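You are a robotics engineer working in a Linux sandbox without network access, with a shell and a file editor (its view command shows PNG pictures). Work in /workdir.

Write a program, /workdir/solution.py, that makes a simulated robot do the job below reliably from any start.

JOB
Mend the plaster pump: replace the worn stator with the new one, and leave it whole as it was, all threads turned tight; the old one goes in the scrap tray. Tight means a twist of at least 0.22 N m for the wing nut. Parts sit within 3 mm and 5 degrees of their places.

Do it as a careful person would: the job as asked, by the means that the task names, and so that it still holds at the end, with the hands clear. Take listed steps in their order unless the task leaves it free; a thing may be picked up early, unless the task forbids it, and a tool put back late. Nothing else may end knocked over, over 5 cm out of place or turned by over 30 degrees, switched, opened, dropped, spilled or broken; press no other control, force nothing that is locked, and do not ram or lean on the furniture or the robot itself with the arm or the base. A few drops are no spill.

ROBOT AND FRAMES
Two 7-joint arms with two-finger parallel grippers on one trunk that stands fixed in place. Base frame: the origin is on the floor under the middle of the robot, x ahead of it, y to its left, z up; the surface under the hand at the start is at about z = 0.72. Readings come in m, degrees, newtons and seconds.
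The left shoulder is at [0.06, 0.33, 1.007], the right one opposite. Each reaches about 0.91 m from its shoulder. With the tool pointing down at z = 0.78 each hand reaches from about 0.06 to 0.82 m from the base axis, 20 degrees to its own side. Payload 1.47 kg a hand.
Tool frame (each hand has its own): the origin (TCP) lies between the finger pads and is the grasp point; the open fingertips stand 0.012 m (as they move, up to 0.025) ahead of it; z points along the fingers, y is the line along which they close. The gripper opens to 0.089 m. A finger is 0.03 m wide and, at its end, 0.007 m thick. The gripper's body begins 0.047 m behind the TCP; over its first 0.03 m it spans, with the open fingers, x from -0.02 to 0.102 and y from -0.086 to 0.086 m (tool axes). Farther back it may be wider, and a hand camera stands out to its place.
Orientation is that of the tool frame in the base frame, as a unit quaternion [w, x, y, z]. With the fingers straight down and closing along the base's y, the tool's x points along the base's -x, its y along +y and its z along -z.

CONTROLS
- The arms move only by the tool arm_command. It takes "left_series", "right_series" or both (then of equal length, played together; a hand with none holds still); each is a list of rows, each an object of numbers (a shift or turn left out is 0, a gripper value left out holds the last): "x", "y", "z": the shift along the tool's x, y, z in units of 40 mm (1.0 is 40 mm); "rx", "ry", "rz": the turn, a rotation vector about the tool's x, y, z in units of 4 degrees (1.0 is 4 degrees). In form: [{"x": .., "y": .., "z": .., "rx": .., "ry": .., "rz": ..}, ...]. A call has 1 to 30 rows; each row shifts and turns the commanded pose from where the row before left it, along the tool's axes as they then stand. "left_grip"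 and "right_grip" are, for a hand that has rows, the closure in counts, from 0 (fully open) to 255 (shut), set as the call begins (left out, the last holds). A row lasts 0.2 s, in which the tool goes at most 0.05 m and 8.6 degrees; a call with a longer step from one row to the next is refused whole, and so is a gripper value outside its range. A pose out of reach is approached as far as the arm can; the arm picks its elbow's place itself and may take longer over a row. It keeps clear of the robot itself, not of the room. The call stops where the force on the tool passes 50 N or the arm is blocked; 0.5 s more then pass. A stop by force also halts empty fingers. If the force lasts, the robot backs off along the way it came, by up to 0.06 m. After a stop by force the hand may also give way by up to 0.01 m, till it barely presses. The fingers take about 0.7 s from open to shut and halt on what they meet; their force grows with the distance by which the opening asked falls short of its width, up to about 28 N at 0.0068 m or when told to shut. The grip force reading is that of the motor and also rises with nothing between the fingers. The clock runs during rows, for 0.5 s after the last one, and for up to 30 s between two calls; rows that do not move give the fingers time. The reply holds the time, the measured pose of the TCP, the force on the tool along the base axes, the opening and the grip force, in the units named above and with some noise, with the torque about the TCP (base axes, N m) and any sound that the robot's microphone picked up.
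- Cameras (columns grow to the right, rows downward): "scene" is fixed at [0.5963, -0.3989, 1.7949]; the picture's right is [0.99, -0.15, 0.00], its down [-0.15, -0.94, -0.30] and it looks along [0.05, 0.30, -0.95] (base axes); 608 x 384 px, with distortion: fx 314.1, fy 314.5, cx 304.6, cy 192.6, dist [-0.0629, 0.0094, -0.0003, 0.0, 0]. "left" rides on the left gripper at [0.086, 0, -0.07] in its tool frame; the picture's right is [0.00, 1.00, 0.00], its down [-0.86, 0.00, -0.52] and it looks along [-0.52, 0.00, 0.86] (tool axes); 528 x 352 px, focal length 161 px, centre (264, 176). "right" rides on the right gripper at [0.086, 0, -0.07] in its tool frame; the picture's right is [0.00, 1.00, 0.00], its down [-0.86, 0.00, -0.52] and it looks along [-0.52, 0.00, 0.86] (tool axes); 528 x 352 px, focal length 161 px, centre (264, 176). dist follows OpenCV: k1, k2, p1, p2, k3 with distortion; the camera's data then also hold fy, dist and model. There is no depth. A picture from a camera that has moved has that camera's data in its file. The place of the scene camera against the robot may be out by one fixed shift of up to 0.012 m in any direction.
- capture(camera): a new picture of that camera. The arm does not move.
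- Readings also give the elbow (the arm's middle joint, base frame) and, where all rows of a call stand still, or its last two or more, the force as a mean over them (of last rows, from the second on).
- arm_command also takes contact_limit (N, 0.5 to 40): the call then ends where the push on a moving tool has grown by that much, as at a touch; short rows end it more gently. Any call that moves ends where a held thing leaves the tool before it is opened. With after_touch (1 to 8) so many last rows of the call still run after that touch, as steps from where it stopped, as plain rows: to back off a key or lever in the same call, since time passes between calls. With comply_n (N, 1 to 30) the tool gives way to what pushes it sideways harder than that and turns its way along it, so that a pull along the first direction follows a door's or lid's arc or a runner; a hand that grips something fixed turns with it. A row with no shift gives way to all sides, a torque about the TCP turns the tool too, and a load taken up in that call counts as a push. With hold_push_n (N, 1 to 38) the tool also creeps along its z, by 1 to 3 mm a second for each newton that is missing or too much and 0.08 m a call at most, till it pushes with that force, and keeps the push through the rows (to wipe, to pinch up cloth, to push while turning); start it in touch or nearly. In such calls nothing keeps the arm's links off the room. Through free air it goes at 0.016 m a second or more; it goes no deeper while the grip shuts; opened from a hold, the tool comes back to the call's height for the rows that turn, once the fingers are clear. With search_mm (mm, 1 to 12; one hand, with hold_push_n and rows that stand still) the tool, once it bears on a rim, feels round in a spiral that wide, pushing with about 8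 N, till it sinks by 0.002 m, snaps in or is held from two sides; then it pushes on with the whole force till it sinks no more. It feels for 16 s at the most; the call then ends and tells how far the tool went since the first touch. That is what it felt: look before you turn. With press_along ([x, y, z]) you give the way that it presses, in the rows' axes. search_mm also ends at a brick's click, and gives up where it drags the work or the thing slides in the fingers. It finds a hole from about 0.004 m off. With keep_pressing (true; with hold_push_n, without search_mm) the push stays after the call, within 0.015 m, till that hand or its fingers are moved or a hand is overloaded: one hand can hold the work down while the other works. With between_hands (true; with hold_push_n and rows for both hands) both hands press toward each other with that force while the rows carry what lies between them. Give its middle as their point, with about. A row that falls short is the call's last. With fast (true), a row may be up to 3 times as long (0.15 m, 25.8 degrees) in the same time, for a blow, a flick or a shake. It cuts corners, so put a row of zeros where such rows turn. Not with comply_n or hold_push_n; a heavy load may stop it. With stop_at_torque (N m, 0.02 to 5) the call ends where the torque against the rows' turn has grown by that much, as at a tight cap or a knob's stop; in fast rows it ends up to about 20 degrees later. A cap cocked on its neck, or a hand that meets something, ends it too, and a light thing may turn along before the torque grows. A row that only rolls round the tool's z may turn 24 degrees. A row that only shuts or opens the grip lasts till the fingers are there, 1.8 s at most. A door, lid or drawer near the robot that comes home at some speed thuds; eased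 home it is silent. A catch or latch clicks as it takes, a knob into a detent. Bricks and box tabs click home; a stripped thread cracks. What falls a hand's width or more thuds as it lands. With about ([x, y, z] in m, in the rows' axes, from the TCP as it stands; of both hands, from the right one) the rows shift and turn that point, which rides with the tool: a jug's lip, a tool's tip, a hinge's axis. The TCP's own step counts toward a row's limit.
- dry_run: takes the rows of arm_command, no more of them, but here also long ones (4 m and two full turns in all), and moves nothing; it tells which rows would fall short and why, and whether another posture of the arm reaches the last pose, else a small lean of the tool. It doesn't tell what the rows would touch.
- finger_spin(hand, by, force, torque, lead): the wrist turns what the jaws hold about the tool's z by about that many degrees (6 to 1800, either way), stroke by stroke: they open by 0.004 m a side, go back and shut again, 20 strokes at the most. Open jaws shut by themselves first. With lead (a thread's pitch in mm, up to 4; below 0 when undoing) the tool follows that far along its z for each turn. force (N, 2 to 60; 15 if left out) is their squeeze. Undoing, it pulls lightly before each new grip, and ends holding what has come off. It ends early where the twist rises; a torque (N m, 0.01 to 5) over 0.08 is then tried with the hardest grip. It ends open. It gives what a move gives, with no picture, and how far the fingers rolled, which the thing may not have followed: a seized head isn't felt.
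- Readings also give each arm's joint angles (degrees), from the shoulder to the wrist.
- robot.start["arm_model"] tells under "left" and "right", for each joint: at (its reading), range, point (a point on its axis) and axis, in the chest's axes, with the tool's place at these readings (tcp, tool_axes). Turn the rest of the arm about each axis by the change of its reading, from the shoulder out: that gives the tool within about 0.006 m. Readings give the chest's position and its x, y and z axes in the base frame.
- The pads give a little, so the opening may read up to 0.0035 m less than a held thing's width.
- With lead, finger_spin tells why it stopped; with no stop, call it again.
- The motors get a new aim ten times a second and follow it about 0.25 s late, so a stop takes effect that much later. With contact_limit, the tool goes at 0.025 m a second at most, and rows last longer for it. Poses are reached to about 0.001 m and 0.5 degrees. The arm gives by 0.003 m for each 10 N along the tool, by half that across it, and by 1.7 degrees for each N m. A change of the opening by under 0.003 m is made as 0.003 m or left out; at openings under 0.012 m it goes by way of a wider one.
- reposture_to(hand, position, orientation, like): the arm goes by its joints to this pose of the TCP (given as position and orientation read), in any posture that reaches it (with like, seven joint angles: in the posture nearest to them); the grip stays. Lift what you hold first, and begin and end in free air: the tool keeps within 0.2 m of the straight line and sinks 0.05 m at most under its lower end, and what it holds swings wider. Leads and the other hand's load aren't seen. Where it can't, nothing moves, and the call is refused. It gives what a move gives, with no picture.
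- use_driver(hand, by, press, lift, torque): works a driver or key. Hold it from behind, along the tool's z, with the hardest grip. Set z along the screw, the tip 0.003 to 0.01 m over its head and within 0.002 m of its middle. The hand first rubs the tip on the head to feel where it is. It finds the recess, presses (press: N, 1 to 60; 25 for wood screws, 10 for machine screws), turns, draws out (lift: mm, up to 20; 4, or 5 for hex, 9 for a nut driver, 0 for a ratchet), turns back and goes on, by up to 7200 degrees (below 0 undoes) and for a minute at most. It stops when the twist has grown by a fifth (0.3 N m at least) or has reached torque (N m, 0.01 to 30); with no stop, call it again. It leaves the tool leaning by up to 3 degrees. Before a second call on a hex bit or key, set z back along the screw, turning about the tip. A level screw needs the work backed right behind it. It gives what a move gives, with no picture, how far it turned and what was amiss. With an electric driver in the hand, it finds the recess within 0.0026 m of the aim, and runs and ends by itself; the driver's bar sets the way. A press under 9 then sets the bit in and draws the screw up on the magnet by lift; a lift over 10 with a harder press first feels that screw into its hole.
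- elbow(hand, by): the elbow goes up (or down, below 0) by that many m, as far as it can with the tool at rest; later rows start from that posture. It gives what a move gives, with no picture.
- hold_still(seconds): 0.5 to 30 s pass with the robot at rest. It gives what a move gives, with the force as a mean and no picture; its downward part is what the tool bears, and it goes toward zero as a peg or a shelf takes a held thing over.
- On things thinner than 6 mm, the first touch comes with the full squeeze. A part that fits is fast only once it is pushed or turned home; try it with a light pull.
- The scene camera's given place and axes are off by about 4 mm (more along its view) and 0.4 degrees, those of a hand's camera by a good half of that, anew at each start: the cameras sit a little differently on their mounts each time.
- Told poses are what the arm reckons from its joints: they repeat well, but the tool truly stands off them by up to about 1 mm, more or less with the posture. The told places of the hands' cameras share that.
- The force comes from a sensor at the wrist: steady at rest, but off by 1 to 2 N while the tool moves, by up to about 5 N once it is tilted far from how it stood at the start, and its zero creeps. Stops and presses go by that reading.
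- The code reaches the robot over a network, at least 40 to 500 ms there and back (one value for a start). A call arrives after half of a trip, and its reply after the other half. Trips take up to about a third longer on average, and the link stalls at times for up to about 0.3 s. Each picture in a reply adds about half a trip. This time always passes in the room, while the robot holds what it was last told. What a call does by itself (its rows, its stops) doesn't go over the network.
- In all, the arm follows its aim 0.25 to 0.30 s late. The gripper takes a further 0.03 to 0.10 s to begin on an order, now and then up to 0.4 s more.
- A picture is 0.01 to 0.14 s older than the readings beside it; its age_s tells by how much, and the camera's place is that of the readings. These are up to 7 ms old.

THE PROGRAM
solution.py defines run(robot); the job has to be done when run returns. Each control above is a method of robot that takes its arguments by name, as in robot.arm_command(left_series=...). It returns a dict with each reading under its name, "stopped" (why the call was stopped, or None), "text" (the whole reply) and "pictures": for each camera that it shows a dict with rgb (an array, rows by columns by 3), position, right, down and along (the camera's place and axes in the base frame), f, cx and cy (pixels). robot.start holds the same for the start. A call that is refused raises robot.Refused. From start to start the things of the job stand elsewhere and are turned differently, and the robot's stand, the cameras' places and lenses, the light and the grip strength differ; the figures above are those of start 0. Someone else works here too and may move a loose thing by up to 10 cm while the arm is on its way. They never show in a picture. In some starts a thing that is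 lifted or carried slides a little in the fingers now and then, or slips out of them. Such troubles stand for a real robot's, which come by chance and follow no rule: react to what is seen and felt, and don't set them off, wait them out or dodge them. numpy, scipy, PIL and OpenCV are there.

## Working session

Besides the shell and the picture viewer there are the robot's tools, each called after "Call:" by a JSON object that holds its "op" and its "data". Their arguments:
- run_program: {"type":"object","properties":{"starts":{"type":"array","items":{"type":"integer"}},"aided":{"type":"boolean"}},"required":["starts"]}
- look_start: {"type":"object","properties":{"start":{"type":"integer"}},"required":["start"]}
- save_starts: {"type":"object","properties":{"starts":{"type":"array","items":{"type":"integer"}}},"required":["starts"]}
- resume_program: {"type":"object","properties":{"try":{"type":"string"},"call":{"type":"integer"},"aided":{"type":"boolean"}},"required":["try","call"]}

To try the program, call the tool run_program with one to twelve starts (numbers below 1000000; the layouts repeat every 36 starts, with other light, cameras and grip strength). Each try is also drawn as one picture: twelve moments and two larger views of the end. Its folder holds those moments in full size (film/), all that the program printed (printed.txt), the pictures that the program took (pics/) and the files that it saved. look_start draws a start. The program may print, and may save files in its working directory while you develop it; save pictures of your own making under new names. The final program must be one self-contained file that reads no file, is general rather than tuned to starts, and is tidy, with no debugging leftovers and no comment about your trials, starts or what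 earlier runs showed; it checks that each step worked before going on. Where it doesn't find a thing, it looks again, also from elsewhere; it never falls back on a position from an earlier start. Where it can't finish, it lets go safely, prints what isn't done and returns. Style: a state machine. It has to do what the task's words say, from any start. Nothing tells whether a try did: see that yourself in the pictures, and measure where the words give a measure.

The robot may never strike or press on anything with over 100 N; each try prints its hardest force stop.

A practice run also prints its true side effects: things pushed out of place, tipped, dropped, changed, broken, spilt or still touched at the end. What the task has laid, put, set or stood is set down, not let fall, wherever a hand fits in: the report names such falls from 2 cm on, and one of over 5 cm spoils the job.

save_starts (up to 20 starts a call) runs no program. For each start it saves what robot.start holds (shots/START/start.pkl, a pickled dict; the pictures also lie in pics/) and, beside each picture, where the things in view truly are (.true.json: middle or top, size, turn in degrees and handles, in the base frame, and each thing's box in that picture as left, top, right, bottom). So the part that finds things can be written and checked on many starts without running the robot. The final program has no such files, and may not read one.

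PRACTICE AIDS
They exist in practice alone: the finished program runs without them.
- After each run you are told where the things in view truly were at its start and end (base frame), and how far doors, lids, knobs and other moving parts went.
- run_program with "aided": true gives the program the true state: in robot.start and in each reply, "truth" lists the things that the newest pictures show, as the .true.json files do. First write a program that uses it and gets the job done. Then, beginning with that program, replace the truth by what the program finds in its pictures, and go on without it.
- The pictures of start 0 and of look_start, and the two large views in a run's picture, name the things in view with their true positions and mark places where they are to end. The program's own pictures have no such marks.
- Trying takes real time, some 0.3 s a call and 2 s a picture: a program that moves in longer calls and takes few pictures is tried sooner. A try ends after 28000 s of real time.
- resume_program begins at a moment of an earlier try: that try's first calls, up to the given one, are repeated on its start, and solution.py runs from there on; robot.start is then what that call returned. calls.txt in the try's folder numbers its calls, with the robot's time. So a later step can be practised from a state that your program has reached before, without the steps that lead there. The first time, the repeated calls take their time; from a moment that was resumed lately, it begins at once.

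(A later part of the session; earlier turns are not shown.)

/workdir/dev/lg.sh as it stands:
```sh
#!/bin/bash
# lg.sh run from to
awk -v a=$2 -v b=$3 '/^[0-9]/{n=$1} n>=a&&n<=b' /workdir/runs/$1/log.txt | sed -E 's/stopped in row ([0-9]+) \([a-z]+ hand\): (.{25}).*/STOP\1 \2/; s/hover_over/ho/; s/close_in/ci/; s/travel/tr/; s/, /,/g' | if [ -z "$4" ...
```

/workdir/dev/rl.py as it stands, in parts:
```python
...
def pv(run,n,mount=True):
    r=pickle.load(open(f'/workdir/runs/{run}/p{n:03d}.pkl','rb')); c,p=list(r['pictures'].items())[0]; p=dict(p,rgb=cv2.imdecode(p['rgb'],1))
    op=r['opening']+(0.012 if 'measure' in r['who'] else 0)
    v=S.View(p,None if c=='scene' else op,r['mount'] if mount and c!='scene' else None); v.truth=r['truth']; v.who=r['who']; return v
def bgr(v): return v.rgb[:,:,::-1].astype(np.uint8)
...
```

```bash
cd /workdir/dev; export OMP_NUM_THREADS=1; python3 t_gr.py 029_start144:105 -a | head -24; python3 t_search.py 029_start144:105;  python3 - <<'E'
from t_search import *
ims=[cv2.resize(bgr(pv('029_start144',n)),None,fx=1.3,fy=1.3) for n in (105,107,109)]
cv2.imwrite('/tmp/b.png',np.hstack(ims))
E
cd ..; dev/lg.sh 029_start144 170 204 j| cut -c1-200
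```

```text
029_start144:105 wing nut [0.032 0.113 0.008] yaw 120 tilt 90 [([0.569, -0.229, 0.731], -120.0, 0), ([0.76, -0.084, 0.728], -61.0, 90)]
84 12
  w0.028 worth 2 cost 0.012 h-38 lean 30 room -13 merit -0.078 fing [24. 34. 28. 25.] body [-11, -13] floor 61 tray 139 fore 1
  w0.028 worth 2 cost 0.012 h142 lean 30 room -16 merit -0.110 fing [24. 34. 28. 25.] body [-16, -16] floor 20 tray 139 fore 1
  w0.028 worth 2 cost 0.014 h-38 lean 45 room -16 merit -0.111 fing [24. 34. 29. 22.] body [-13, -16] floor 46 tray 136 fore -5
  w0.028 worth 2 cost 0.015 h-38 lean 55 room -16 merit -0.117 fing [24. 33. 35. 22.] body [-14, -16] floor 27 tray 135 fore -4
  w0.028 worth 2 cost 0.024 h-15 lean 30 room -24 merit -0.185 fing [24. 40. 19. 11.] body [-20, -24] floor 61 tray 142 fore -23
  w0.028 worth 2 cost 0.028 h75 lean 30 room -23 merit -0.185 fing [33. 43. 19. 11.] body [-18, -23] floor 61 tray 143 fore -22
  w0.028 worth 2 cost 0.024 h165 lean 30 room -28 merit -0.230 fing [24. 40. 19. 11.] body [-28, -28] floor 20 tray 142 fore -23
  w0.028 worth 2 cost 0.026 h-15 lean 45 room -29 merit -0.239 fing [23. 35.  7.  6.] body [-29, -27] floor 46 tray 137 fore -23
  w0.028 worth 2 cost 0.030 h75 lean 45 room -29 merit -0.242 fing [28. 36. 10.  3.] body [-24, -29] floor 46 tray 138 fore -19
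  w0.028 worth 2 cost 0.027 h-15 lean 55 room -30 merit -0.250 fing [20. 35.  6.  5.] body [-28, -30] floor 27 tray 135 fore -27
  w0.028 worth 2 cost 0.028 h-105 lean 30 room -30 merit -0.251 fing [33. 43. 19. 11.] body [-30, -29] floor 20 tray 143 fore -22
  w0.028 worth 2 cost 0.033 h75 lean 55 room -30 merit -0.260 fing [24. 33. 10.  4.] body [-30, -28] floor 27 tray 135 fore -19
  w0.039 worth 2 cost 0.004 h30 lean 15 room -inf merit -inf fing [46. 46. 46. 46.] body [4, 13] floor 68 tray 187 fore -19
  w0.039 worth 2 cost 0.003 h-150 lean 0 room -inf merit -inf fing [42. 43. 46. 46.] body [-22, -7] floor 72 tray 188 fore 16
  w0.039 worth 2 cost 0.004 h-150 lean 15 room -inf merit -inf fing [46. 46. 46. 46.] body [-29, -30] floor 47 tray 187 fore -19
  w0.039 worth 2 cost 0.002 h-150 lean 15 room -inf merit -inf fing [34. 46. 46. 46.] body [-13, 17] floor 68 tray 179 fore 39
  w0.028 worth 2 cost 0.015 h142 lean 0 room -inf merit -inf fing [24. 37. 30. 30.] body [-15, -3] floor 73 tray 143 fore 16
  w0.028 worth 2 cost 0.026 h75 lean 0 room -inf merit -inf fing [31. 41. 46. 46.] body [0, 16] floor 73 tray 151 fore 16
  w0.028 worth 2 cost 0.026 h165 lean 0 room -inf merit -inf fing [24. 41. 32. 32.] body [-29, -10] floor 73 tray 150 fore 16
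  w0.028 worth 2 cost 0.003 h120 lean 15 room -inf merit -inf fing [24. 37. 26. 25.] body [-10, -9] floor 69 tray 144 fore 16
  w0.028 worth 2 cost 0.014 h98 lean 15 room -inf merit -inf fing [27. 39. 26. 24.] body [-8, -9] floor 69 tray 143 fore 3
  w0.028 worth 2 cost 0.014 h142 lean 15 room -inf merit -inf fing [27. 36. 32. 32.] body [-15, 0] floor 69 tray 144 fore 25
029_start144 105 wing nut [ 0.65 -0.12] [([0.569, -0.229, 0.731], 0), ([0.76, -0.084, 0.728], 90)] -> [ 0.76  -0.085  0.728] m0.86 s0.40 p2.08 tilt90 err1 tray moved 1 38s 
170 t652 look_for_part/find/scan/roll r6 [0.6548,-0.1224,0.9715] h19.1 l0 F [0.2,0.4,0.0] T0.01 o0.0887 J [15,33,6,70,-4,77,2]  
171 look_for_part/find/scan/look PIC
172 t654 look_for_part/find/scan/roll r6 [0.6545,-0.1227,0.9716] h139.6 l0 F [0.0,0.2,0.1] T0.02 o0.0887 J [2,35,26,71,-15,77,-112]  
173 look_for_part/find/scan/look PIC
174 t687 stand_up/pick/ci/tr r7 [0.737,-0.066,0.9715] h139.3 l30 F [-0.1,0.3,0.2] T0.02 o0.0887 J [23,49,13,52,-40,74,-99]  
175 t694 stand_up/pick/ci/tr r30 [0.7365,-0.0661,0.8231] h139.4 l30 F [-0.1,0.3,0.3] T0.01 o0.0887 J [22,55,11,64,-45,58,-88]  
176 t695 stand_up/pick/ci/tr r4 [0.7374,-0.0652,0.8143] h139.3 l30 F [0.0,1.1,0.1] T-0.04 o0.0887 J [23,56,10,63,-45,58,-88] STOP4 the force on the tool cha
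!!! stand_up: the hand met something on its way down
177 t696 recover/back_off r2 [0.7213,-0.0535,0.8492] h139.7 l30 F [-0.2,0.2,0.0] T0.01 o0.0887 J [23,51,11,67,-44,60,-88]  
      # {'outle': [([0.656,-0.141,0.869],-45.0,0)]}
178 t698 stand_up/pick/ci/tr r4 [0.7367,-0.0664,0.8792] h139.7 l30 F [0.0,0.1,-0.2] T0.02 o0.0887 J [22,51,12,63,-42,62,-92]  
179 t702 stand_up/pick/ci/tr r16 [0.7365,-0.0658,0.8159] h139.6 l30 F [1.3,0.9,0.1] T0.01 o0.0883 J [22,56,10,64,-44,57,-88] STOP15 the force on the tool cha
!!! stand_up: the hand met something on its way down
180 t703 recover/back_off r2 [0.7204,-0.0534,0.8512] h139.7 l30 F [-0.1,0.3,0.1] T0.01 o0.0887 J [24,50,11,67,-44,60,-88]  
181 t711 stand_up/pick/ci/tr r30 [0.6921,-0.082,0.9313] h-17.8 l22 F [-0.1,0.3,0.0] T0.01 o0.0887 J [30,31,-7,86,-15,48,52]  
182 t712 stand_up/pick/ci/tr r5 [0.7369,-0.0664,0.9309] h-40.6 l30 F [-0.3,0.2,-0.2] T0.02 o0.0887 J [37,49,-15,60,-19,63,76]  
183 t718 stand_up/pick/ci/tr r26 [0.7368,-0.0656,0.8156] h-40.5 l30 F [0.8,1.3,0.1] T-0.04 o0.0887 J [38,56,-16,66,-20,51,82] STOP26 the force on the tool cha
!!! stand_up: the hand met something on its way down
184 t720 recover/back_off r2 [0.7216,-0.0534,0.8506] h-40.5 l30 F [0.0,0.0,-0.4] T0.02 o0.0887 J [40,51,-16,68,-20,53,82]  
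185 t722 stand_up/pick/ci/tr r7 [0.7166,-0.0485,0.8806] h-40.5 l55 F [-0.3,0.1,-0.1] T0.03 o0.0887 J [56,52,-31,76,-39,51,103]  
186 t725 stand_up/pick/ci/tr r20 [0.7171,-0.0479,0.8331] h-40.5 l55 F [0.4,0.2,1.3] T0.04 o0.0887 J [55,57,-31,75,-39,48,106] STOP12 the force on the tool cha
      # {'outle': [([0.657,-0.14,0.87],-44.0,4)]}
!!! stand_up: the hand met something on its way down
187 t726 recover/back_off r3 [0.6912,-0.0279,0.8552] h-40.4 l55 F [0.3,-0.2,-0.2] T0.02 o0.0887 J [59,53,-31,78,-40,51,107]  
      # {'outle': [([0.658,-0.141,0.869],-44.0,0)]}
188 t734 stand_up/pick/ci/tr r30 [0.6567,-0.088,0.9257] h100.1 l16 F [0.3,-0.1,0.2] T0.01 o0.0887 J [22,42,9,63,-22,81,-66]  
189 t736 stand_up/pick/ci/tr r8 [0.7362,-0.0662,0.9256] h139.4 l30 F [-0.1,0.0,-0.2] T0.02 o0.0887 J [24,48,9,59,-38,67,-96]  
190 t742 stand_up/pick/ci/tr r25 [0.7357,-0.0653,0.8158] h139.4 l30 F [1.5,1.9,0.6] T-0.06 o0.0883 J [24,55,7,64,-41,57,-89] STOP24 the force on the tool cha
      # {'outle': [([0.657,-0.141,0.869],-45.0,0)]}
!!! stand_up: the hand met something on its way down
191 t743 recover/back_off r2 [0.721,-0.0535,0.8507] h139.4 l30 F [0.4,0.1,0.0] T-0.01 o0.0887 J [26,50,8,67,-41,59,-89]  
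192 t750 stand_up/pick/ci/tr r30 [0.693,-0.0819,0.9307] h-17.4 l22 F [0.5,-0.4,0.3] T0.03 o0.0887 J [33,32,-10,86,-13,47,50]  
193 t752 stand_up/pick/ci/tr r5 [0.7372,-0.0668,0.9302] h-40.5 l30 F [0.0,0.0,0.0] T0.03 o0.0887 J [39,49,-18,60,-16,62,75]  
194 t758 stand_up/pick/ci/tr r26 [0.7378,-0.0661,0.8155] h-40.5 l30 F [0.2,0.5,0.1] T0.01 o0.0887 J [39,56,-19,66,-16,50,80] STOP26 the force on the tool cha
      # {'outle': [([0.656,-0.141,0.869],-45.0,0)]}
!!! stand_up: the hand met something on its way down
195 t759 recover/back_off r2 [0.722,-0.0536,0.8489] h-40.5 l30 F [-0.2,-0.1,-0.3] T0.03 o0.0887 J [42,52,-19,68,-17,53,81]  
196 t766 stand_up/pick/ci/tr r30 [0.6921,-0.0814,0.9298] h117.3 l22 F [0.0,-0.1,-0.3] T0.02 o0.0887 J [24,48,9,56,-30,80,-81]  
197 t768 stand_up/pick/ci/tr r5 [0.7366,-0.0662,0.9296] h139.5 l30 F [-0.2,0.2,0.1] T0.03 o0.0887 J [24,49,10,58,-38,68,-96]  
198 t774 stand_up/pick/ci/tr r26 [0.7367,-0.0653,0.8152] h139.4 l30 F [1.2,1.5,0.2] T-0.03 o0.0883 J [24,56,7,64,-42,57,-89] STOP26 the force on the tool cha
!!! stand_up: the hand met something on its way down
199 t775 recover/back_off r2 [0.7212,-0.0525,0.8498] h139.4 l30 F [-0.1,0.0,0.3] T0.03 o0.0887 J [25,51,8,67,-41,59,-89]  
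200 t782 stand_up/pick/ci/tr r30 [0.6499,-0.0777,0.9401] h-2.7 l30 F [-0.1,0.4,0.3] T-0.02 o0.0887 J [33,19,-8,108,-24,29,48]  
201 t785 stand_up/pick/ci/tr r9 [0.7164,-0.0483,0.9398] h-40.4 l55 F [-0.4,-0.2,-0.1] T0.07 o0.0887 J [54,46,-27,74,-42,56,99]  
202 t790 stand_up/pick/ci/tr r30 [0.7166,-0.0482,0.8357] h-40.2 l55 F [2.2,1.1,2.1] T0.03 o0.0883 J [53,56,-27,75,-43,50,107] STOP24 the force on the tool cha
      # {'outle': [([0.657,-0.141,0.869],-44.0,0)]}
!!! stand_up: the hand met something on its way down
203 t792 recover/back_off r3 [0.6911,-0.0276,0.857] h-40.3 l55 F [0.1,0.0,-0.3] T0.01 o0.0887 J [57,52,-27,78,-43,53,108]  
      # {'outle': [([0.658,-0.141,0.869],-44.0,0)]}
!!! stand_up: the wing nut lies where the hand cannot get at it
204 t794 recover/back_off r3 [0.6659,-0.0064,0.8801] h-40.3 l55 F [-0.2,-0.1,-0.3] T0.04 o0.0887 J [60,48,-27,79,-43,56,108]  
```

View /tmp/b.png

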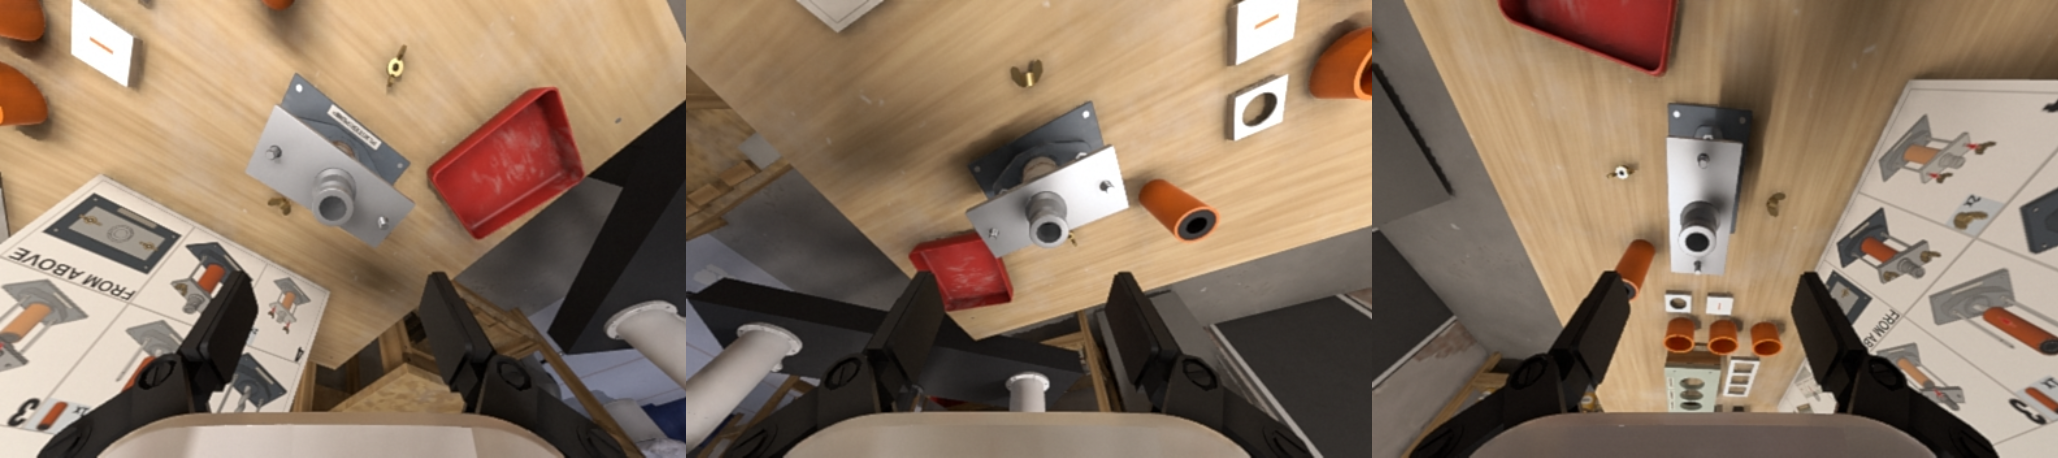

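```bash
cd /workdir; dev/lg.sh 029_start145 296 332 | cut -c1-200
```

```text
296 t787 start_nut/pick/ci/align r1 [0.7125,-0.3704,0.8179] h-29.4 l0 F [1.3,0.0,0.0] T0.01 o0.0280   
297 t788 start_nut/pick/ci/jaws/pause r2 [0.7125,-0.3703,0.8181] h-29.4 l0 F [1.1,0.2,0.4] T0.01 o0.0280   
298 t791 start_nut/pick/ci r12 [0.713,-0.3697,0.758] h-29.5 l0 F [1.1,0.5,-0.1] T0.00 o0.0280   
299 t792 start_nut/pick/take/jaws/pause r2 [0.7124,-0.3708,0.7582] h-29.5 l0 F [1.0,0.4,0.0] T0.01 o0.0043   
      # {'wing ': [([0.617,-0.171,0.868],166.0,0),([0.711,-0.37,0.732],-29.0,0)]}
300 t794 start_nut/pick/feel r7 [0.7125,-0.3704,0.7883] h-29.5 l0 F [0.9,0.3,-0.3] T0.01 o0.0043   
      # {'wing ': [([0.617,-0.171,0.868],166.0,0),([0.711,-0.37,0.762],-29.0,0)]}
301 t795 start_nut/pick/pause r2 [0.7126,-0.3703,0.788] h-29.5 l0 F [1.1,0.5,-0.6] T0.00 o0.0043   
302 t801 start_nut/tr r24 [0.7003,-0.2527,0.9382] h96.5 l0 F [1.2,0.2,0.2] T0.01 o0.0043   
      # {'wing ': [([0.617,-0.171,0.868],166.0,0),([0.7,-0.254,0.912],96.0,0)]}
303 t802 start_nut/tr r2 [0.7002,-0.2527,0.9283] h96.5 l0 F [1.2,0.2,0.1] T0.02 o0.0043   
      # {'wing ': [([0.617,-0.171,0.868],166.0,0),([0.7,-0.254,0.902],96.0,0)]}
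304 t803 start_nut/tr/align r1 [0.7002,-0.2527,0.9288] h96.5 l0 F [0.9,0.0,-0.1] T0.01 o0.0043   
305 t804 start_nut/tr/align r1 [0.6987,-0.2531,0.9289] h97.0 l0 F [0.8,0.3,-0.2] T0.01 o0.0043   
      # {'wing ': [([0.617,-0.171,0.868],166.0,0),([0.698,-0.254,0.902],97.0,0)]}
306 t805 start_nut/feel r6 [0.699,-0.2528,0.9116] h97.0 l0 F [1.3,0.0,-0.1] T0.00 o0.0043   
      # {'wing ': [([0.617,-0.171,0.868],166.0,0),([0.699,-0.254,0.885],97.0,0)]}
307 t823 start_nut/wiggle_in r3 [0.6991,-0.2522,0.9012] h97.3 l0 F [-6.7,-4.5,7.4] T0.03 o0.0043   ['the right tool went since the first touch: [0.0,0.0001,-0.0003]']
      # {'wing ': [([0.617,-0.171,0.868],166.0,0),([0.699,-0.253,0.875],97.0,0)]}
308 t829 start_nut/roll r23 [0.6994,-0.2537,0.9004] h-82.3 l0 F [-5.8,-4.3,7.5] T0.06 o0.0043   
      # {'wing ': [([0.617,-0.171,0.868],166.0,0),([0.699,-0.253,0.874],-82.0,0)]}
309 t830 start_nut/tug/feel r4 [0.6995,-0.2537,0.9004] h-82.3 l0 F [-1.1,-3.9,-0.7] T0.04 o0.0043   
!!! start_nut: the nut did not take the thread
310 t832 recover/feel r9 [0.6995,-0.2537,0.9004] h-82.3 l1 F [1.0,-0.4,-0.5] T0.03 o0.0043  STOP4 the force on the tool cha
311 t833 recover/release/jaws/pause r2 [0.6994,-0.2536,0.9006] h-82.3 l1 F [1.3,0.1,-0.1] T0.01 o0.0280   
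312 t834 recover/back_off r2 [0.6993,-0.254,0.9411] h-82.3 l1 F [0.8,-0.1,-0.7] T0.00 o0.0280   
313 t836 look_for_part/find/scan/tr r8 [0.6858,-0.2549,0.9703] h-112.4 l1 F [1.1,0.1,0.1] T0.00 o0.0280   
314 t838 look_for_part/find/scan/jaws/pause r2 [0.6859,-0.2549,0.9702] h-112.4 l1 F [1.1,0.2,0.3] T0.00 o0.0888   
315 look_for_part/find/scan/look PIC
316 t840 look_for_part/find/scan/roll r6 [0.6858,-0.2548,0.9708] h7.9 l1 F [1.2,0.3,0.4] T0.00 o0.0888   
317 look_for_part/find/scan/look PIC
318 t842 look_for_part/find/scan/roll r6 [0.6852,-0.2543,0.9707] h128.1 l1 F [0.9,0.2,-0.1] T0.01 o0.0888   
319 look_for_part/find/scan/look PIC
320 t879 start_nut/pick/ci/tr r30 [0.6995,-0.2529,0.9706] h-81.5 l1 F [1.2,0.2,0.4] T0.00 o0.0888   
321 t880 start_nut/pick/ci/tr r1 [0.6998,-0.2526,0.9615] h-81.4 l1 F [1.3,0.2,0.0] T0.00 o0.0888   
322 start_nut/pick/ci/look PIC
323 t881 start_nut/pick/ci/align r1 [0.6997,-0.2527,0.9617] h-82.0 l1 F [1.4,0.0,0.2] T0.00 o0.0888   
324 t882 start_nut/pick/ci/align r1 [0.6985,-0.252,0.9604] h-82.5 l0 F [1.8,0.0,-0.1] T-0.01 o0.0888   
325 t883 start_nut/pick/ci/jaws/pause r2 [0.6986,-0.2522,0.9605] h-82.5 l0 F [1.3,0.2,0.0] T0.00 o0.0284   
326 t886 start_nut/pick/ci r13 [0.6992,-0.2517,0.9007] h-82.5 l0 F [1.5,0.2,0.0] T-0.01 o0.0284   
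327 t888 start_nut/pick/take/jaws/pause r2 [0.699,-0.2519,0.9008] h-82.5 l0 F [0.4,0.1,0.0] T0.02 o0.0043   
328 t889 start_nut/pick/feel r7 [0.6989,-0.2519,0.9008] h-82.5 l0 F [1.4,0.0,0.0] T0.03 o0.0043  STOP4 the force on the tool cha
329 t890 start_nut/pick/let_go/release/jaws/pause r2 [0.6991,-0.2519,0.9011] h-82.5 l0 F [1.1,0.3,0.0] T0.00 o0.0280   
330 t892 start_nut/pick/let_go/back_off r4 [0.6995,-0.2524,0.9608] h-82.5 l0 F [1.5,0.3,-0.3] T0.01 o0.0280   
!!! start_nut: the wing nut does not come free
331 t893 recover/back_off r1 [0.6993,-0.2523,0.97] h-82.5 l0 F [0.7,0.4,-0.5] T0.01 o0.0280   
332 t895 look_for_part/find/scan/tr r8 [0.6854,-0.255,0.9703] h-113.1 l0 F [1.1,0.0,0.1] T0.01 o0.0280   
```

```bash
cd /workdir; dev/lg.sh 029_start154 165 182 | cut -c1-200; cd dev;  export OMP_NUM_THREADS=1; python3 t_gr.py 029_start154:175 -a | head -20; cd ..; dev/lg.sh 029_start154 238 262 | cut -c1-200
```

```text
165 t441 fit_flange/fit/over_seat/tr r3 [0.6587,-0.2128,0.9007] h135.0 l0 F [0.1,-0.1,-3.0] T0.00 o0.0620   
      # {'outle': [([0.658,-0.212,0.905],-45.0,0)]}
166 t442 fit_flange/fit/over_seat/tr/align r1 [0.6586,-0.2125,0.901] h135.0 l0 F [0.2,0.0,-3.2] T0.00 o0.0620   
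167 t443 fit_flange/fit/over_seat/tr/align r1 [0.6585,-0.2128,0.8998] h135.0 l0 F [0.1,0.0,-3.0] T0.00 o0.0620   
      # {'outle': [([0.658,-0.212,0.904],-45.0,0)]}
168 t446 fit_flange/fit/push_home/feel r11 [0.6591,-0.2122,0.865] h135.0 l0 F [-0.1,0.0,-2.2] T-0.01 o0.0620  STOP11 the force on the tool cha
      # {'outle': [([0.658,-0.211,0.869],-45.0,0)]}
169 fit_flange/fit/push_home/measure_load/look PIC
170 t448 fit_flange/fit/push_home/let_go/release/jaws/pause r2 [0.659,-0.2122,0.865] h135.0 l0 F [0.1,0.1,-0.2] T0.00 o0.0865   
171 t449 fit_flange/fit/push_home/let_go/back_off r4 [0.6585,-0.2123,0.925] h135.0 l0 F [-0.1,0.0,-0.5] T-0.01 o0.0865   
!!! start_nut: the wing nut lies where the hand cannot get at it
172 t450 recover/back_off r2 [0.6583,-0.2118,0.9655] h135.0 l0 F [0.0,0.2,-0.4] T-0.01 o0.0865   
173 t452 look_for_part/find/scan/tr r7 [0.5679,-0.2552,0.9701] h128.6 l0 F [0.1,0.1,-0.2] T-0.01 o0.0865   
174 t453 look_for_part/find/scan/jaws/pause r2 [0.5681,-0.2552,0.9701] h128.6 l0 F [0.2,0.0,-0.4] T-0.01 o0.0865   
175 look_for_part/find/scan/look PIC
176 t456 look_for_part/find/scan/roll r6 [0.5686,-0.2552,0.9701] h8.4 l0 F [0.1,0.1,0.1] T-0.01 o0.0865   
177 look_for_part/find/scan/look PIC
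178 t458 look_for_part/find/scan/roll r6 [0.5682,-0.2553,0.97] h-111.8 l0 F [-0.1,-0.2,-0.1] T-0.01 o0.0865   
179 look_for_part/find/scan/look PIC
!!! start_nut: the wing nut lies where the hand cannot get at it
180 t489 recover/back_off r1 [0.5681,-0.2552,0.9699] h-111.5 l0 F [0.1,0.0,-0.2] T0.00 o0.0865   
181 t490 look_for_part/find/scan/tr r5 [0.5681,-0.2552,0.97] h-111.5 l0 F [0.0,-0.1,-0.3] T-0.01 o0.0865   
182 t491 look_for_part/find/scan/jaws/pause r2 [0.5681,-0.2552,0.97] h-111.5 l0 F [0.0,-0.3,-0.4] T0.00 o0.0865   
029_start154:175 wing nut [-0.033 -0.093  0.012] yaw -58 tilt 0 [([0.569, -0.254, 0.731], -58.0, 0), ([0.484, -0.281, 0.731], 30.0, 0)]
34 22
  w0.004 worth 4 cost 0.014 h-86 lean 0 room -16 merit -0.012 fing [18. 29. 25. 32.] body [-16, 1] floor 85 tray 54 fore 106
  w0.017 worth 3 cost 0.002 h-58 lean 30 room -20 merit -0.084 fing [15. 29. 26. 26.] body [-20, -10] floor 20 tray 55 fore 77
  w0.004 worth 4 cost 0.000 h-58 lean 0 room -26 merit -0.086 fing [20. 30. 22. 32.] body [-26, -3] floor 85 tray 61 fore 106
  w0.017 worth 3 cost 0.006 h122 lean 55 room -19 merit -0.091 fing [15. 29. 34. 35.] body [-19, -6] floor 27 tray 60 fore 73
  w0.004 worth 4 cost 0.000 h122 lean 0 room -27 merit -0.100 fing [20. 30. 22. 32.] body [-27, -4] floor 85 tray 61 fore 106
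  w0.004 worth 4 cost 0.014 h150 lean 0 room -26 merit -0.101 fing [19. 30. 22. 32.] body [-26, -1] floor 85 tray 58 fore 106
  w0.017 worth 3 cost 0.000 h-58 lean 15 room -24 merit -0.116 fing [12. 29. 20. 23.] body [-24, -10] floor 48 tray 54 fore 83
  w0.017 worth 3 cost 0.004 h122 lean 45 room -23 merit -0.121 fing [15. 29. 33. 32.] body [-23, -8] floor 46 tray 58 fore 76
  w0.004 worth 4 cost 0.014 h94 lean 0 room -28 merit -0.122 fing [18. 29. 25. 32.] body [-28, -9] floor 85 tray 54 fore 106
  w0.004 worth 4 cost 0.014 h-30 lean 0 room -29 merit -0.128 fing [19. 30. 22. 32.] body [-29, -7] floor 85 tray 58 fore 106
  w0.017 worth 3 cost 0.000 h-58 lean 0 room -26 merit -0.131 fing [14. 29. 22. 20.] body [-26, -7] floor 73 tray 61 fore 99
  w0.017 worth 3 cost 0.000 h122 lean 15 room -26 merit -0.141 fing [12. 29. 20. 23.] body [-26, -10] floor 69 tray 54 fore 83
  w0.017 worth 3 cost 0.000 h122 lean 0 room -27 merit -0.145 fing [14. 29. 22. 20.] body [-27, -6] floor 73 tray 61 fore 99
  w0.017 worth 3 cost 0.002 h122 lean 30 room -26 merit -0.146 fing [16. 30. 22. 11.] body [-26, -7] floor 20 tray 65 fore 81
  w0.017 worth 3 cost 0.000 h-58 lean 15 room -27 merit -0.150 fing [16. 28. 19. 16.] body [-27, -10] floor 69 tray 66 fore 94
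  w0.017 worth 3 cost 0.002 h122 lean 30 room -27 merit -0.150 fing [15. 29. 26. 26.] body [-27, -9] floor 61 tray 55 fore 77
  w0.017 worth 3 cost 0.002 h-58 lean 30 room -27 merit -0.154 fing [16. 30. 22. 11.] body [-27, -9] floor 61 tray 65 fore 81
  w0.017 worth 3 cost 0.000 h122 lean 15 room -28 merit -0.156 fing [16. 28. 19. 16.] body [-28, -9] floor 48 tray 66 fore 94
238 look_for_part/find/scan/look PIC
!!! start_nut: the wing nut lies where the hand cannot get at it
239 t762 recover/back_off r1 [0.5684,-0.2551,0.9703] h-111.3 l0 F [0.0,0.0,-0.4] T0.00 o0.0865   
240 t764 look_for_part/find/scan/tr r5 [0.5684,-0.2551,0.9703] h-111.3 l0 F [0.2,-0.1,-0.4] T0.00 o0.0865   
241 t764 look_for_part/find/scan/jaws/pause r2 [0.5684,-0.2552,0.9703] h-111.3 l0 F [0.1,0.0,-0.3] T0.00 o0.0865   
242 look_for_part/find/scan/look PIC
243 t767 look_for_part/find/scan/roll r6 [0.5685,-0.2552,0.9702] h8.8 l0 F [-0.2,-0.1,-0.3] T0.00 o0.0865   
244 look_for_part/find/scan/look PIC
245 t769 look_for_part/find/scan/roll r6 [0.5678,-0.2551,0.9706] h128.7 l0 F [-0.2,-0.1,-0.1] T0.00 o0.0865   
246 look_for_part/find/scan/look PIC
247 t804 start_nut/pick/ci/tr r30 [0.5682,-0.255,0.9697] h-86.8 l0 F [-0.1,0.0,-0.3] T0.00 o0.0865   
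248 t810 start_nut/pick/ci/tr r30 [0.5684,-0.2549,0.8228] h-86.8 l0 F [-0.2,0.0,-0.1] T0.01 o0.0865   
249 t811 start_nut/pick/ci/tr r1 [0.5688,-0.2548,0.8176] h-86.8 l0 F [0.0,0.0,-0.1] T0.00 o0.0865   
250 start_nut/pick/ci/look PIC
251 t812 start_nut/pick/ci/align r1 [0.5686,-0.255,0.8181] h-86.3 l0 F [-0.1,-0.1,-0.2] T0.00 o0.0865   
252 t813 start_nut/pick/ci/align r1 [0.5689,-0.2539,0.818] h-85.9 l0 F [-0.2,-0.1,-0.4] T0.00 o0.0865   
253 t815 start_nut/pick/ci/jaws/pause r2 [0.569,-0.2539,0.818] h-85.9 l0 F [-0.2,-0.1,-0.3] T0.00 o0.0284   
254 t818 start_nut/pick/ci r13 [0.5695,-0.254,0.7583] h-85.9 l0 F [-0.2,0.0,-0.1] T0.00 o0.0284   
255 t820 start_nut/pick/take/jaws/pause r2 [0.5694,-0.2539,0.7583] h-85.9 l0 F [-0.3,0.1,-0.1] T0.00 o0.0044   
      # {'wing ': [([0.569,-0.254,0.732],-86.0,0),([0.484,-0.281,0.731],30.0,0)]}
256 t822 start_nut/pick/feel r7 [0.5687,-0.2536,0.7878] h-85.9 l0 F [-0.2,-0.2,-0.7] T0.00 o0.0044   
      # {'wing ': [([0.569,-0.254,0.761],-86.0,0),([0.484,-0.281,0.731],30.0,0)]}
257 t823 start_nut/pick/pause r2 [0.5688,-0.2537,0.7879] h-85.9 l0 F [-0.2,-0.1,-0.8] T0.00 o0.0044   
258 t829 start_nut/tr r30 [0.6125,-0.1769,0.9391] h90.9 l0 F [-0.1,0.0,-0.5] T0.00 o0.0044   
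      # {'wing ': [([0.612,-0.176,0.912],91.0,1),([0.484,-0.281,0.731],30.0,0)]}
259 t831 start_nut/tr r3 [0.6171,-0.1708,0.9386] h106.0 l0 F [-0.2,0.0,-0.5] T0.00 o0.0044   
      # {'wing ': [([0.617,-0.17,0.912],106.0,0),([0.484,-0.281,0.731],30.0,0)]}
260 t832 start_nut/tr r2 [0.6163,-0.1706,0.9284] h106.0 l0 F [-0.3,-0.1,-0.4] T0.00 o0.0044   
      # {'wing ': [([0.616,-0.17,0.902],106.0,0),([0.484,-0.281,0.731],30.0,0)]}
261 t833 start_nut/tr/align r1 [0.6164,-0.1706,0.9286] h106.0 l0 F [0.1,0.0,-0.5] T0.00 o0.0044   
262 t834 start_nut/tr/align r1 [0.6171,-0.1712,0.9292] h106.0 l0 F [-0.1,-0.1,-0.5] T0.00 o0.0044   
      # {'wing ': [([0.617,-0.171,0.902],106.0,0),([0.484,-0.281,0.731],30.0,0)]}
```

```bash
cd /workdir; dev/lg.sh 029_start149 244 295 | grep -v align | cut -c1-190; ls dev runs | head -120 | tr '\n' ' '
```

```text
244 t650 start_nut/pick/ci r12 [0.5466,-0.1667,0.7574] h-119.9 l0 F [-0.1,0.5,0.2] T0.00 o0.0281   
245 t651 start_nut/pick/take/jaws/pause r2 [0.5466,-0.1667,0.7575] h-119.9 l0 F [-0.3,0.6,0.3] T0.00 o0.0043   
      # {'wing ': [([0.617,-0.1,0.868],172.0,0),([0.548,-0.165,0.732],60.0,1)]}
246 t653 start_nut/pick/feel r7 [0.5466,-0.1666,0.7877] h-119.9 l0 F [-0.2,0.6,-0.6] T-0.01 o0.0043   
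      # {'wing ': [([0.617,-0.1,0.868],172.0,0),([0.548,-0.165,0.762],60.0,1)]}
247 t654 start_nut/pick/pause r2 [0.5466,-0.1666,0.7875] h-119.9 l0 F [-0.1,0.7,-0.5] T-0.01 o0.0043   
248 t658 start_nut/tr r30 [0.5835,-0.1706,0.9685] h-65.6 l0 F [-0.2,0.1,-0.1] T0.00 o0.0000  STOP15 the held thing left the t
      # {'wing ': [([0.617,-0.1,0.868],172.0,0),([0.572,-0.169,0.731],99.0,0)]}
!!! start_nut: the part slipped out of the fingers
249 t659 recover/release/jaws/pause r2 [0.5834,-0.1706,0.9682] h-65.6 l0 F [-0.3,0.2,0.0] T-0.01 o0.0242   
250 t660 recover/back_off r1 [0.5837,-0.1706,0.9703] h-65.6 l0 F [-0.3,0.2,-0.6] T0.00 o0.0242   
251 t663 look_for_part/find/scan/tr r9 [0.5841,-0.1698,0.9701] h-103.1 l0 F [-0.2,0.4,-0.4] T0.00 o0.0242   
252 t664 look_for_part/find/scan/jaws/pause r2 [0.5841,-0.1698,0.9701] h-103.0 l0 F [-0.2,0.4,-0.5] T0.00 o0.0889   
253 look_for_part/find/scan/look PIC
254 t666 look_for_part/find/scan/roll r6 [0.5845,-0.1703,0.97] h17.4 l0 F [-0.2,0.4,-0.1] T0.00 o0.0889   
255 look_for_part/find/scan/look PIC
256 t668 look_for_part/find/scan/roll r6 [0.5843,-0.17,0.9703] h136.9 l0 F [-0.1,0.3,0.0] T0.00 o0.0889   
257 look_for_part/find/scan/look PIC
258 t705 start_nut/pick/ci/tr r30 [0.573,-0.1699,0.9698] h-80.0 l0 F [-0.2,0.6,-0.1] T0.00 o0.0889   
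259 t707 start_nut/pick/ci/tr r5 [0.5719,-0.17,0.97] h-110.9 l0 F [-0.2,0.4,-0.3] T0.00 o0.0889   
260 t713 start_nut/pick/ci/tr r30 [0.5711,-0.1701,0.8226] h-110.8 l0 F [-0.1,0.0,-0.1] T0.01 o0.0889   
261 t714 start_nut/pick/ci/tr r1 [0.5712,-0.17,0.818] h-110.8 l0 F [-0.1,0.5,0.0] T0.01 o0.0889   
262 start_nut/pick/ci/look PIC
264 t717 start_nut/pick/ci/jaws/pause r2 [0.5712,-0.1701,0.818] h-109.1 l0 F [-0.2,0.2,-0.2] T0.00 o0.0285   
265 t720 start_nut/pick/ci r13 [0.5713,-0.1695,0.7685] h-109.0 l0 F [-1.0,0.3,1.5] T0.01 o0.0285  STOP13 the force on the tool cha
      # {'outle': [([0.656,-0.14,0.872],-45.0,7)]}
266 t721 start_nut/pick/ci/back_off r1 [0.5717,-0.1698,0.7706] h-109.0 l0 F [-0.2,-0.1,1.6] T-0.01 o0.0285   
      # {'outle': [([0.658,-0.141,0.87],-45.0,3)]}
267 t722 start_nut/pick/ci/jaws/pause r2 [0.5717,-0.1696,0.7704] h-109.0 l0 F [-1.1,0.0,1.8] T0.04 o0.0133   
      # {'outle': [([0.657,-0.141,0.87],-45.0,3)]}
268 t723 start_nut/pick/ci r3 [0.5712,-0.1697,0.7685] h-109.0 l1 F [-1.2,-0.3,2.0] T0.02 o0.0133  STOP3 the force on the tool cha
      # {'outle': [([0.656,-0.14,0.871],-44.0,6)]}
269 t724 start_nut/pick/ci/back_off r1 [0.5714,-0.1701,0.7712] h-109.0 l0 F [-0.9,-0.5,1.9] T0.00 o0.0133   
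      # {'outle': [([0.658,-0.141,0.87],-45.0,2)]}
270 t725 start_nut/pick/take/jaws/pause r2 [0.5715,-0.1699,0.771] h-109.0 l0 F [-0.7,-0.2,1.7] T0.04 o0.0000   
      # {'outle': [([0.657,-0.141,0.87],-45.0,3)]}
!!! start_nut: the wing nut was not caught by the fingers
271 t727 recover/release/jaws/pause r2 [0.5714,-0.1703,0.7707] h-109.0 l0 F [0.2,0.4,2.1] T0.00 o0.0242   
272 t728 recover/back_off r2 [0.5715,-0.1699,0.8105] h-108.8 l0 F [-0.2,0.4,-0.3] T0.01 o0.0242   
      # {'outle': [([0.659,-0.141,0.869],-45.0,0)]}
273 t730 look_for_part/find/scan/tr r8 [0.5717,-0.1706,0.9696] h-102.3 l0 F [-0.4,0.5,-0.2] T0.00 o0.0242   
274 t732 look_for_part/find/scan/jaws/pause r2 [0.5716,-0.1706,0.9695] h-102.3 l0 F [-0.2,0.4,-0.1] T0.00 o0.0889   
275 look_for_part/find/scan/look PIC
276 t734 look_for_part/find/scan/roll r6 [0.5718,-0.1711,0.9697] h17.4 l0 F [-0.4,0.3,-0.3] T0.01 o0.0889   
277 look_for_part/find/scan/look PIC
278 t736 look_for_part/find/scan/roll r6 [0.5711,-0.1704,0.9694] h137.5 l0 F [-0.4,0.1,-0.3] T0.01 o0.0889   
279 look_for_part/find/scan/look PIC
280 t772 start_nut/pick/ci/tr r30 [0.5709,-0.1705,0.9695] h-85.5 l0 F [-0.1,0.3,0.2] T0.00 o0.0889   
281 t774 start_nut/pick/ci/tr r4 [0.5707,-0.1701,0.9696] h-109.2 l0 F [0.0,0.3,0.0] T0.00 o0.0889   
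282 t780 start_nut/pick/ci/tr r30 [0.5709,-0.17,0.8225] h-109.2 l0 F [0.0,0.0,-0.2] T0.01 o0.0889   
283 t781 start_nut/pick/ci/tr r1 [0.5709,-0.1701,0.8175] h-109.2 l0 F [0.1,0.5,-0.3] T0.01 o0.0889   
284 start_nut/pick/ci/look PIC
287 t785 start_nut/pick/ci/jaws/pause r2 [0.5714,-0.1694,0.8178] h-108.7 l0 F [-0.1,0.4,-0.3] T0.00 o0.0285   
288 t788 start_nut/pick/ci r12 [0.572,-0.1691,0.7689] h-108.6 l1 F [-0.3,0.2,1.8] T0.01 o0.0285  STOP12 the force on the tool cha
      # {'outle': [([0.656,-0.14,0.871],-45.0,6)]}
289 t789 start_nut/pick/ci/back_off r1 [0.5713,-0.17,0.7704] h-108.6 l0 F [0.6,0.8,1.5] T-0.02 o0.0285   
      # {'outle': [([0.657,-0.141,0.87],-44.0,3)]}
290 t790 start_nut/pick/ci/jaws/pause r2 [0.5712,-0.17,0.7708] h-108.6 l0 F [-0.8,-0.1,1.1] T0.03 o0.0137   
      # {'outle': [([0.657,-0.141,0.87],-45.0,3)]}
291 t791 start_nut/pick/ci r3 [0.5717,-0.1692,0.7689] h-108.6 l1 F [-1.0,0.3,1.9] T0.02 o0.0137  STOP3 the force on the tool cha
      # {'outle': [([0.656,-0.14,0.871],-45.0,6)]}
292 t792 start_nut/pick/ci/back_off r1 [0.5718,-0.1701,0.7705] h-108.4 l1 F [-0.4,1.6,1.5] T0.03 o0.0137   
      # {'outle': [([0.657,-0.141,0.87],-44.0,3)]}
293 t793 start_nut/pick/take/jaws/pause r2 [0.5715,-0.17,0.7708] h-108.4 l0 F [-1.3,0.5,1.8] T0.04 o0.0000   
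      # {'outle': [([0.657,-0.14,0.87],-44.0,3)]}
!!! start_nut: the wing nut was not caught by the fingers
294 t794 recover/release/jaws/pause r2 [0.5715,-0.17,0.7705] h-108.4 l0 F [-0.5,0.5,1.5] T0.01 o0.0242   
      # {'outle': [([0.657,-0.141,0.87],-44.0,3)]}
295 t795 recover/back_off r2 [0.5709,-0.1702,0.8096] h-108.4 l0 F [-0.2,0.2,-0.9] T0.00 o0.0242   
      # {'outle': [([0.658,-0.14,0.87],-45.0,3)]}
dev: __pycache__ build.py cat.py ev.py fit_flange.py lg.sh lib.py mont.py pr.py rect.py rl.py solution_v34_clean.py src_v2 src_v3 src_v31 src_v32 src_v33 src_v34 src_v35 sub.py t_class.py t_coarse.py t_col.py t_conf.py t_dbg.py t_dims.py t_ev.py t_fit.py t_gr.py t_held.py t_insp.py t_kin.py t_lay.py t_map.py t_margin.py t_nut.py t_nutfit.py t_park.py t_parts.py t_plan.py t_refit.py t_reg.py t_reg2.py t_room.py t_search.py t_st.py t_st2.py t_tray.py t_true.py truth.py wrap.py  runs: 003_start0 004_start0 005_start0 006_start0 007_start0 008_start0 009_start0 010_start0 011_start0 012_start0 013_start0 014_start0 015_start1 015_start2 015_start23 015_start6 016_start0 017_start0 017_start1 017_start2 017_start23 018_start0 018_start1 018_start3 018_start4 018_start5 018_start7 018_start8 018_start9 019_start10 019_start11 019_start12 019_start13 019_start14 019_start15 019_start16 019_start17 020_start18 020_start19 020_start20 020_start21 020_start22 020_start24 020_start25 020_start26 021_start25 021_start26 021_start27 021_start28 021_start29 021_start30 021_start31 021_start32 022_start33 022_start34 022_start35 022_start36 022_start37 022_start38 022_start39 022_start40 023_start100 023_start101 023_start102 023_start103 023_start104 
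```

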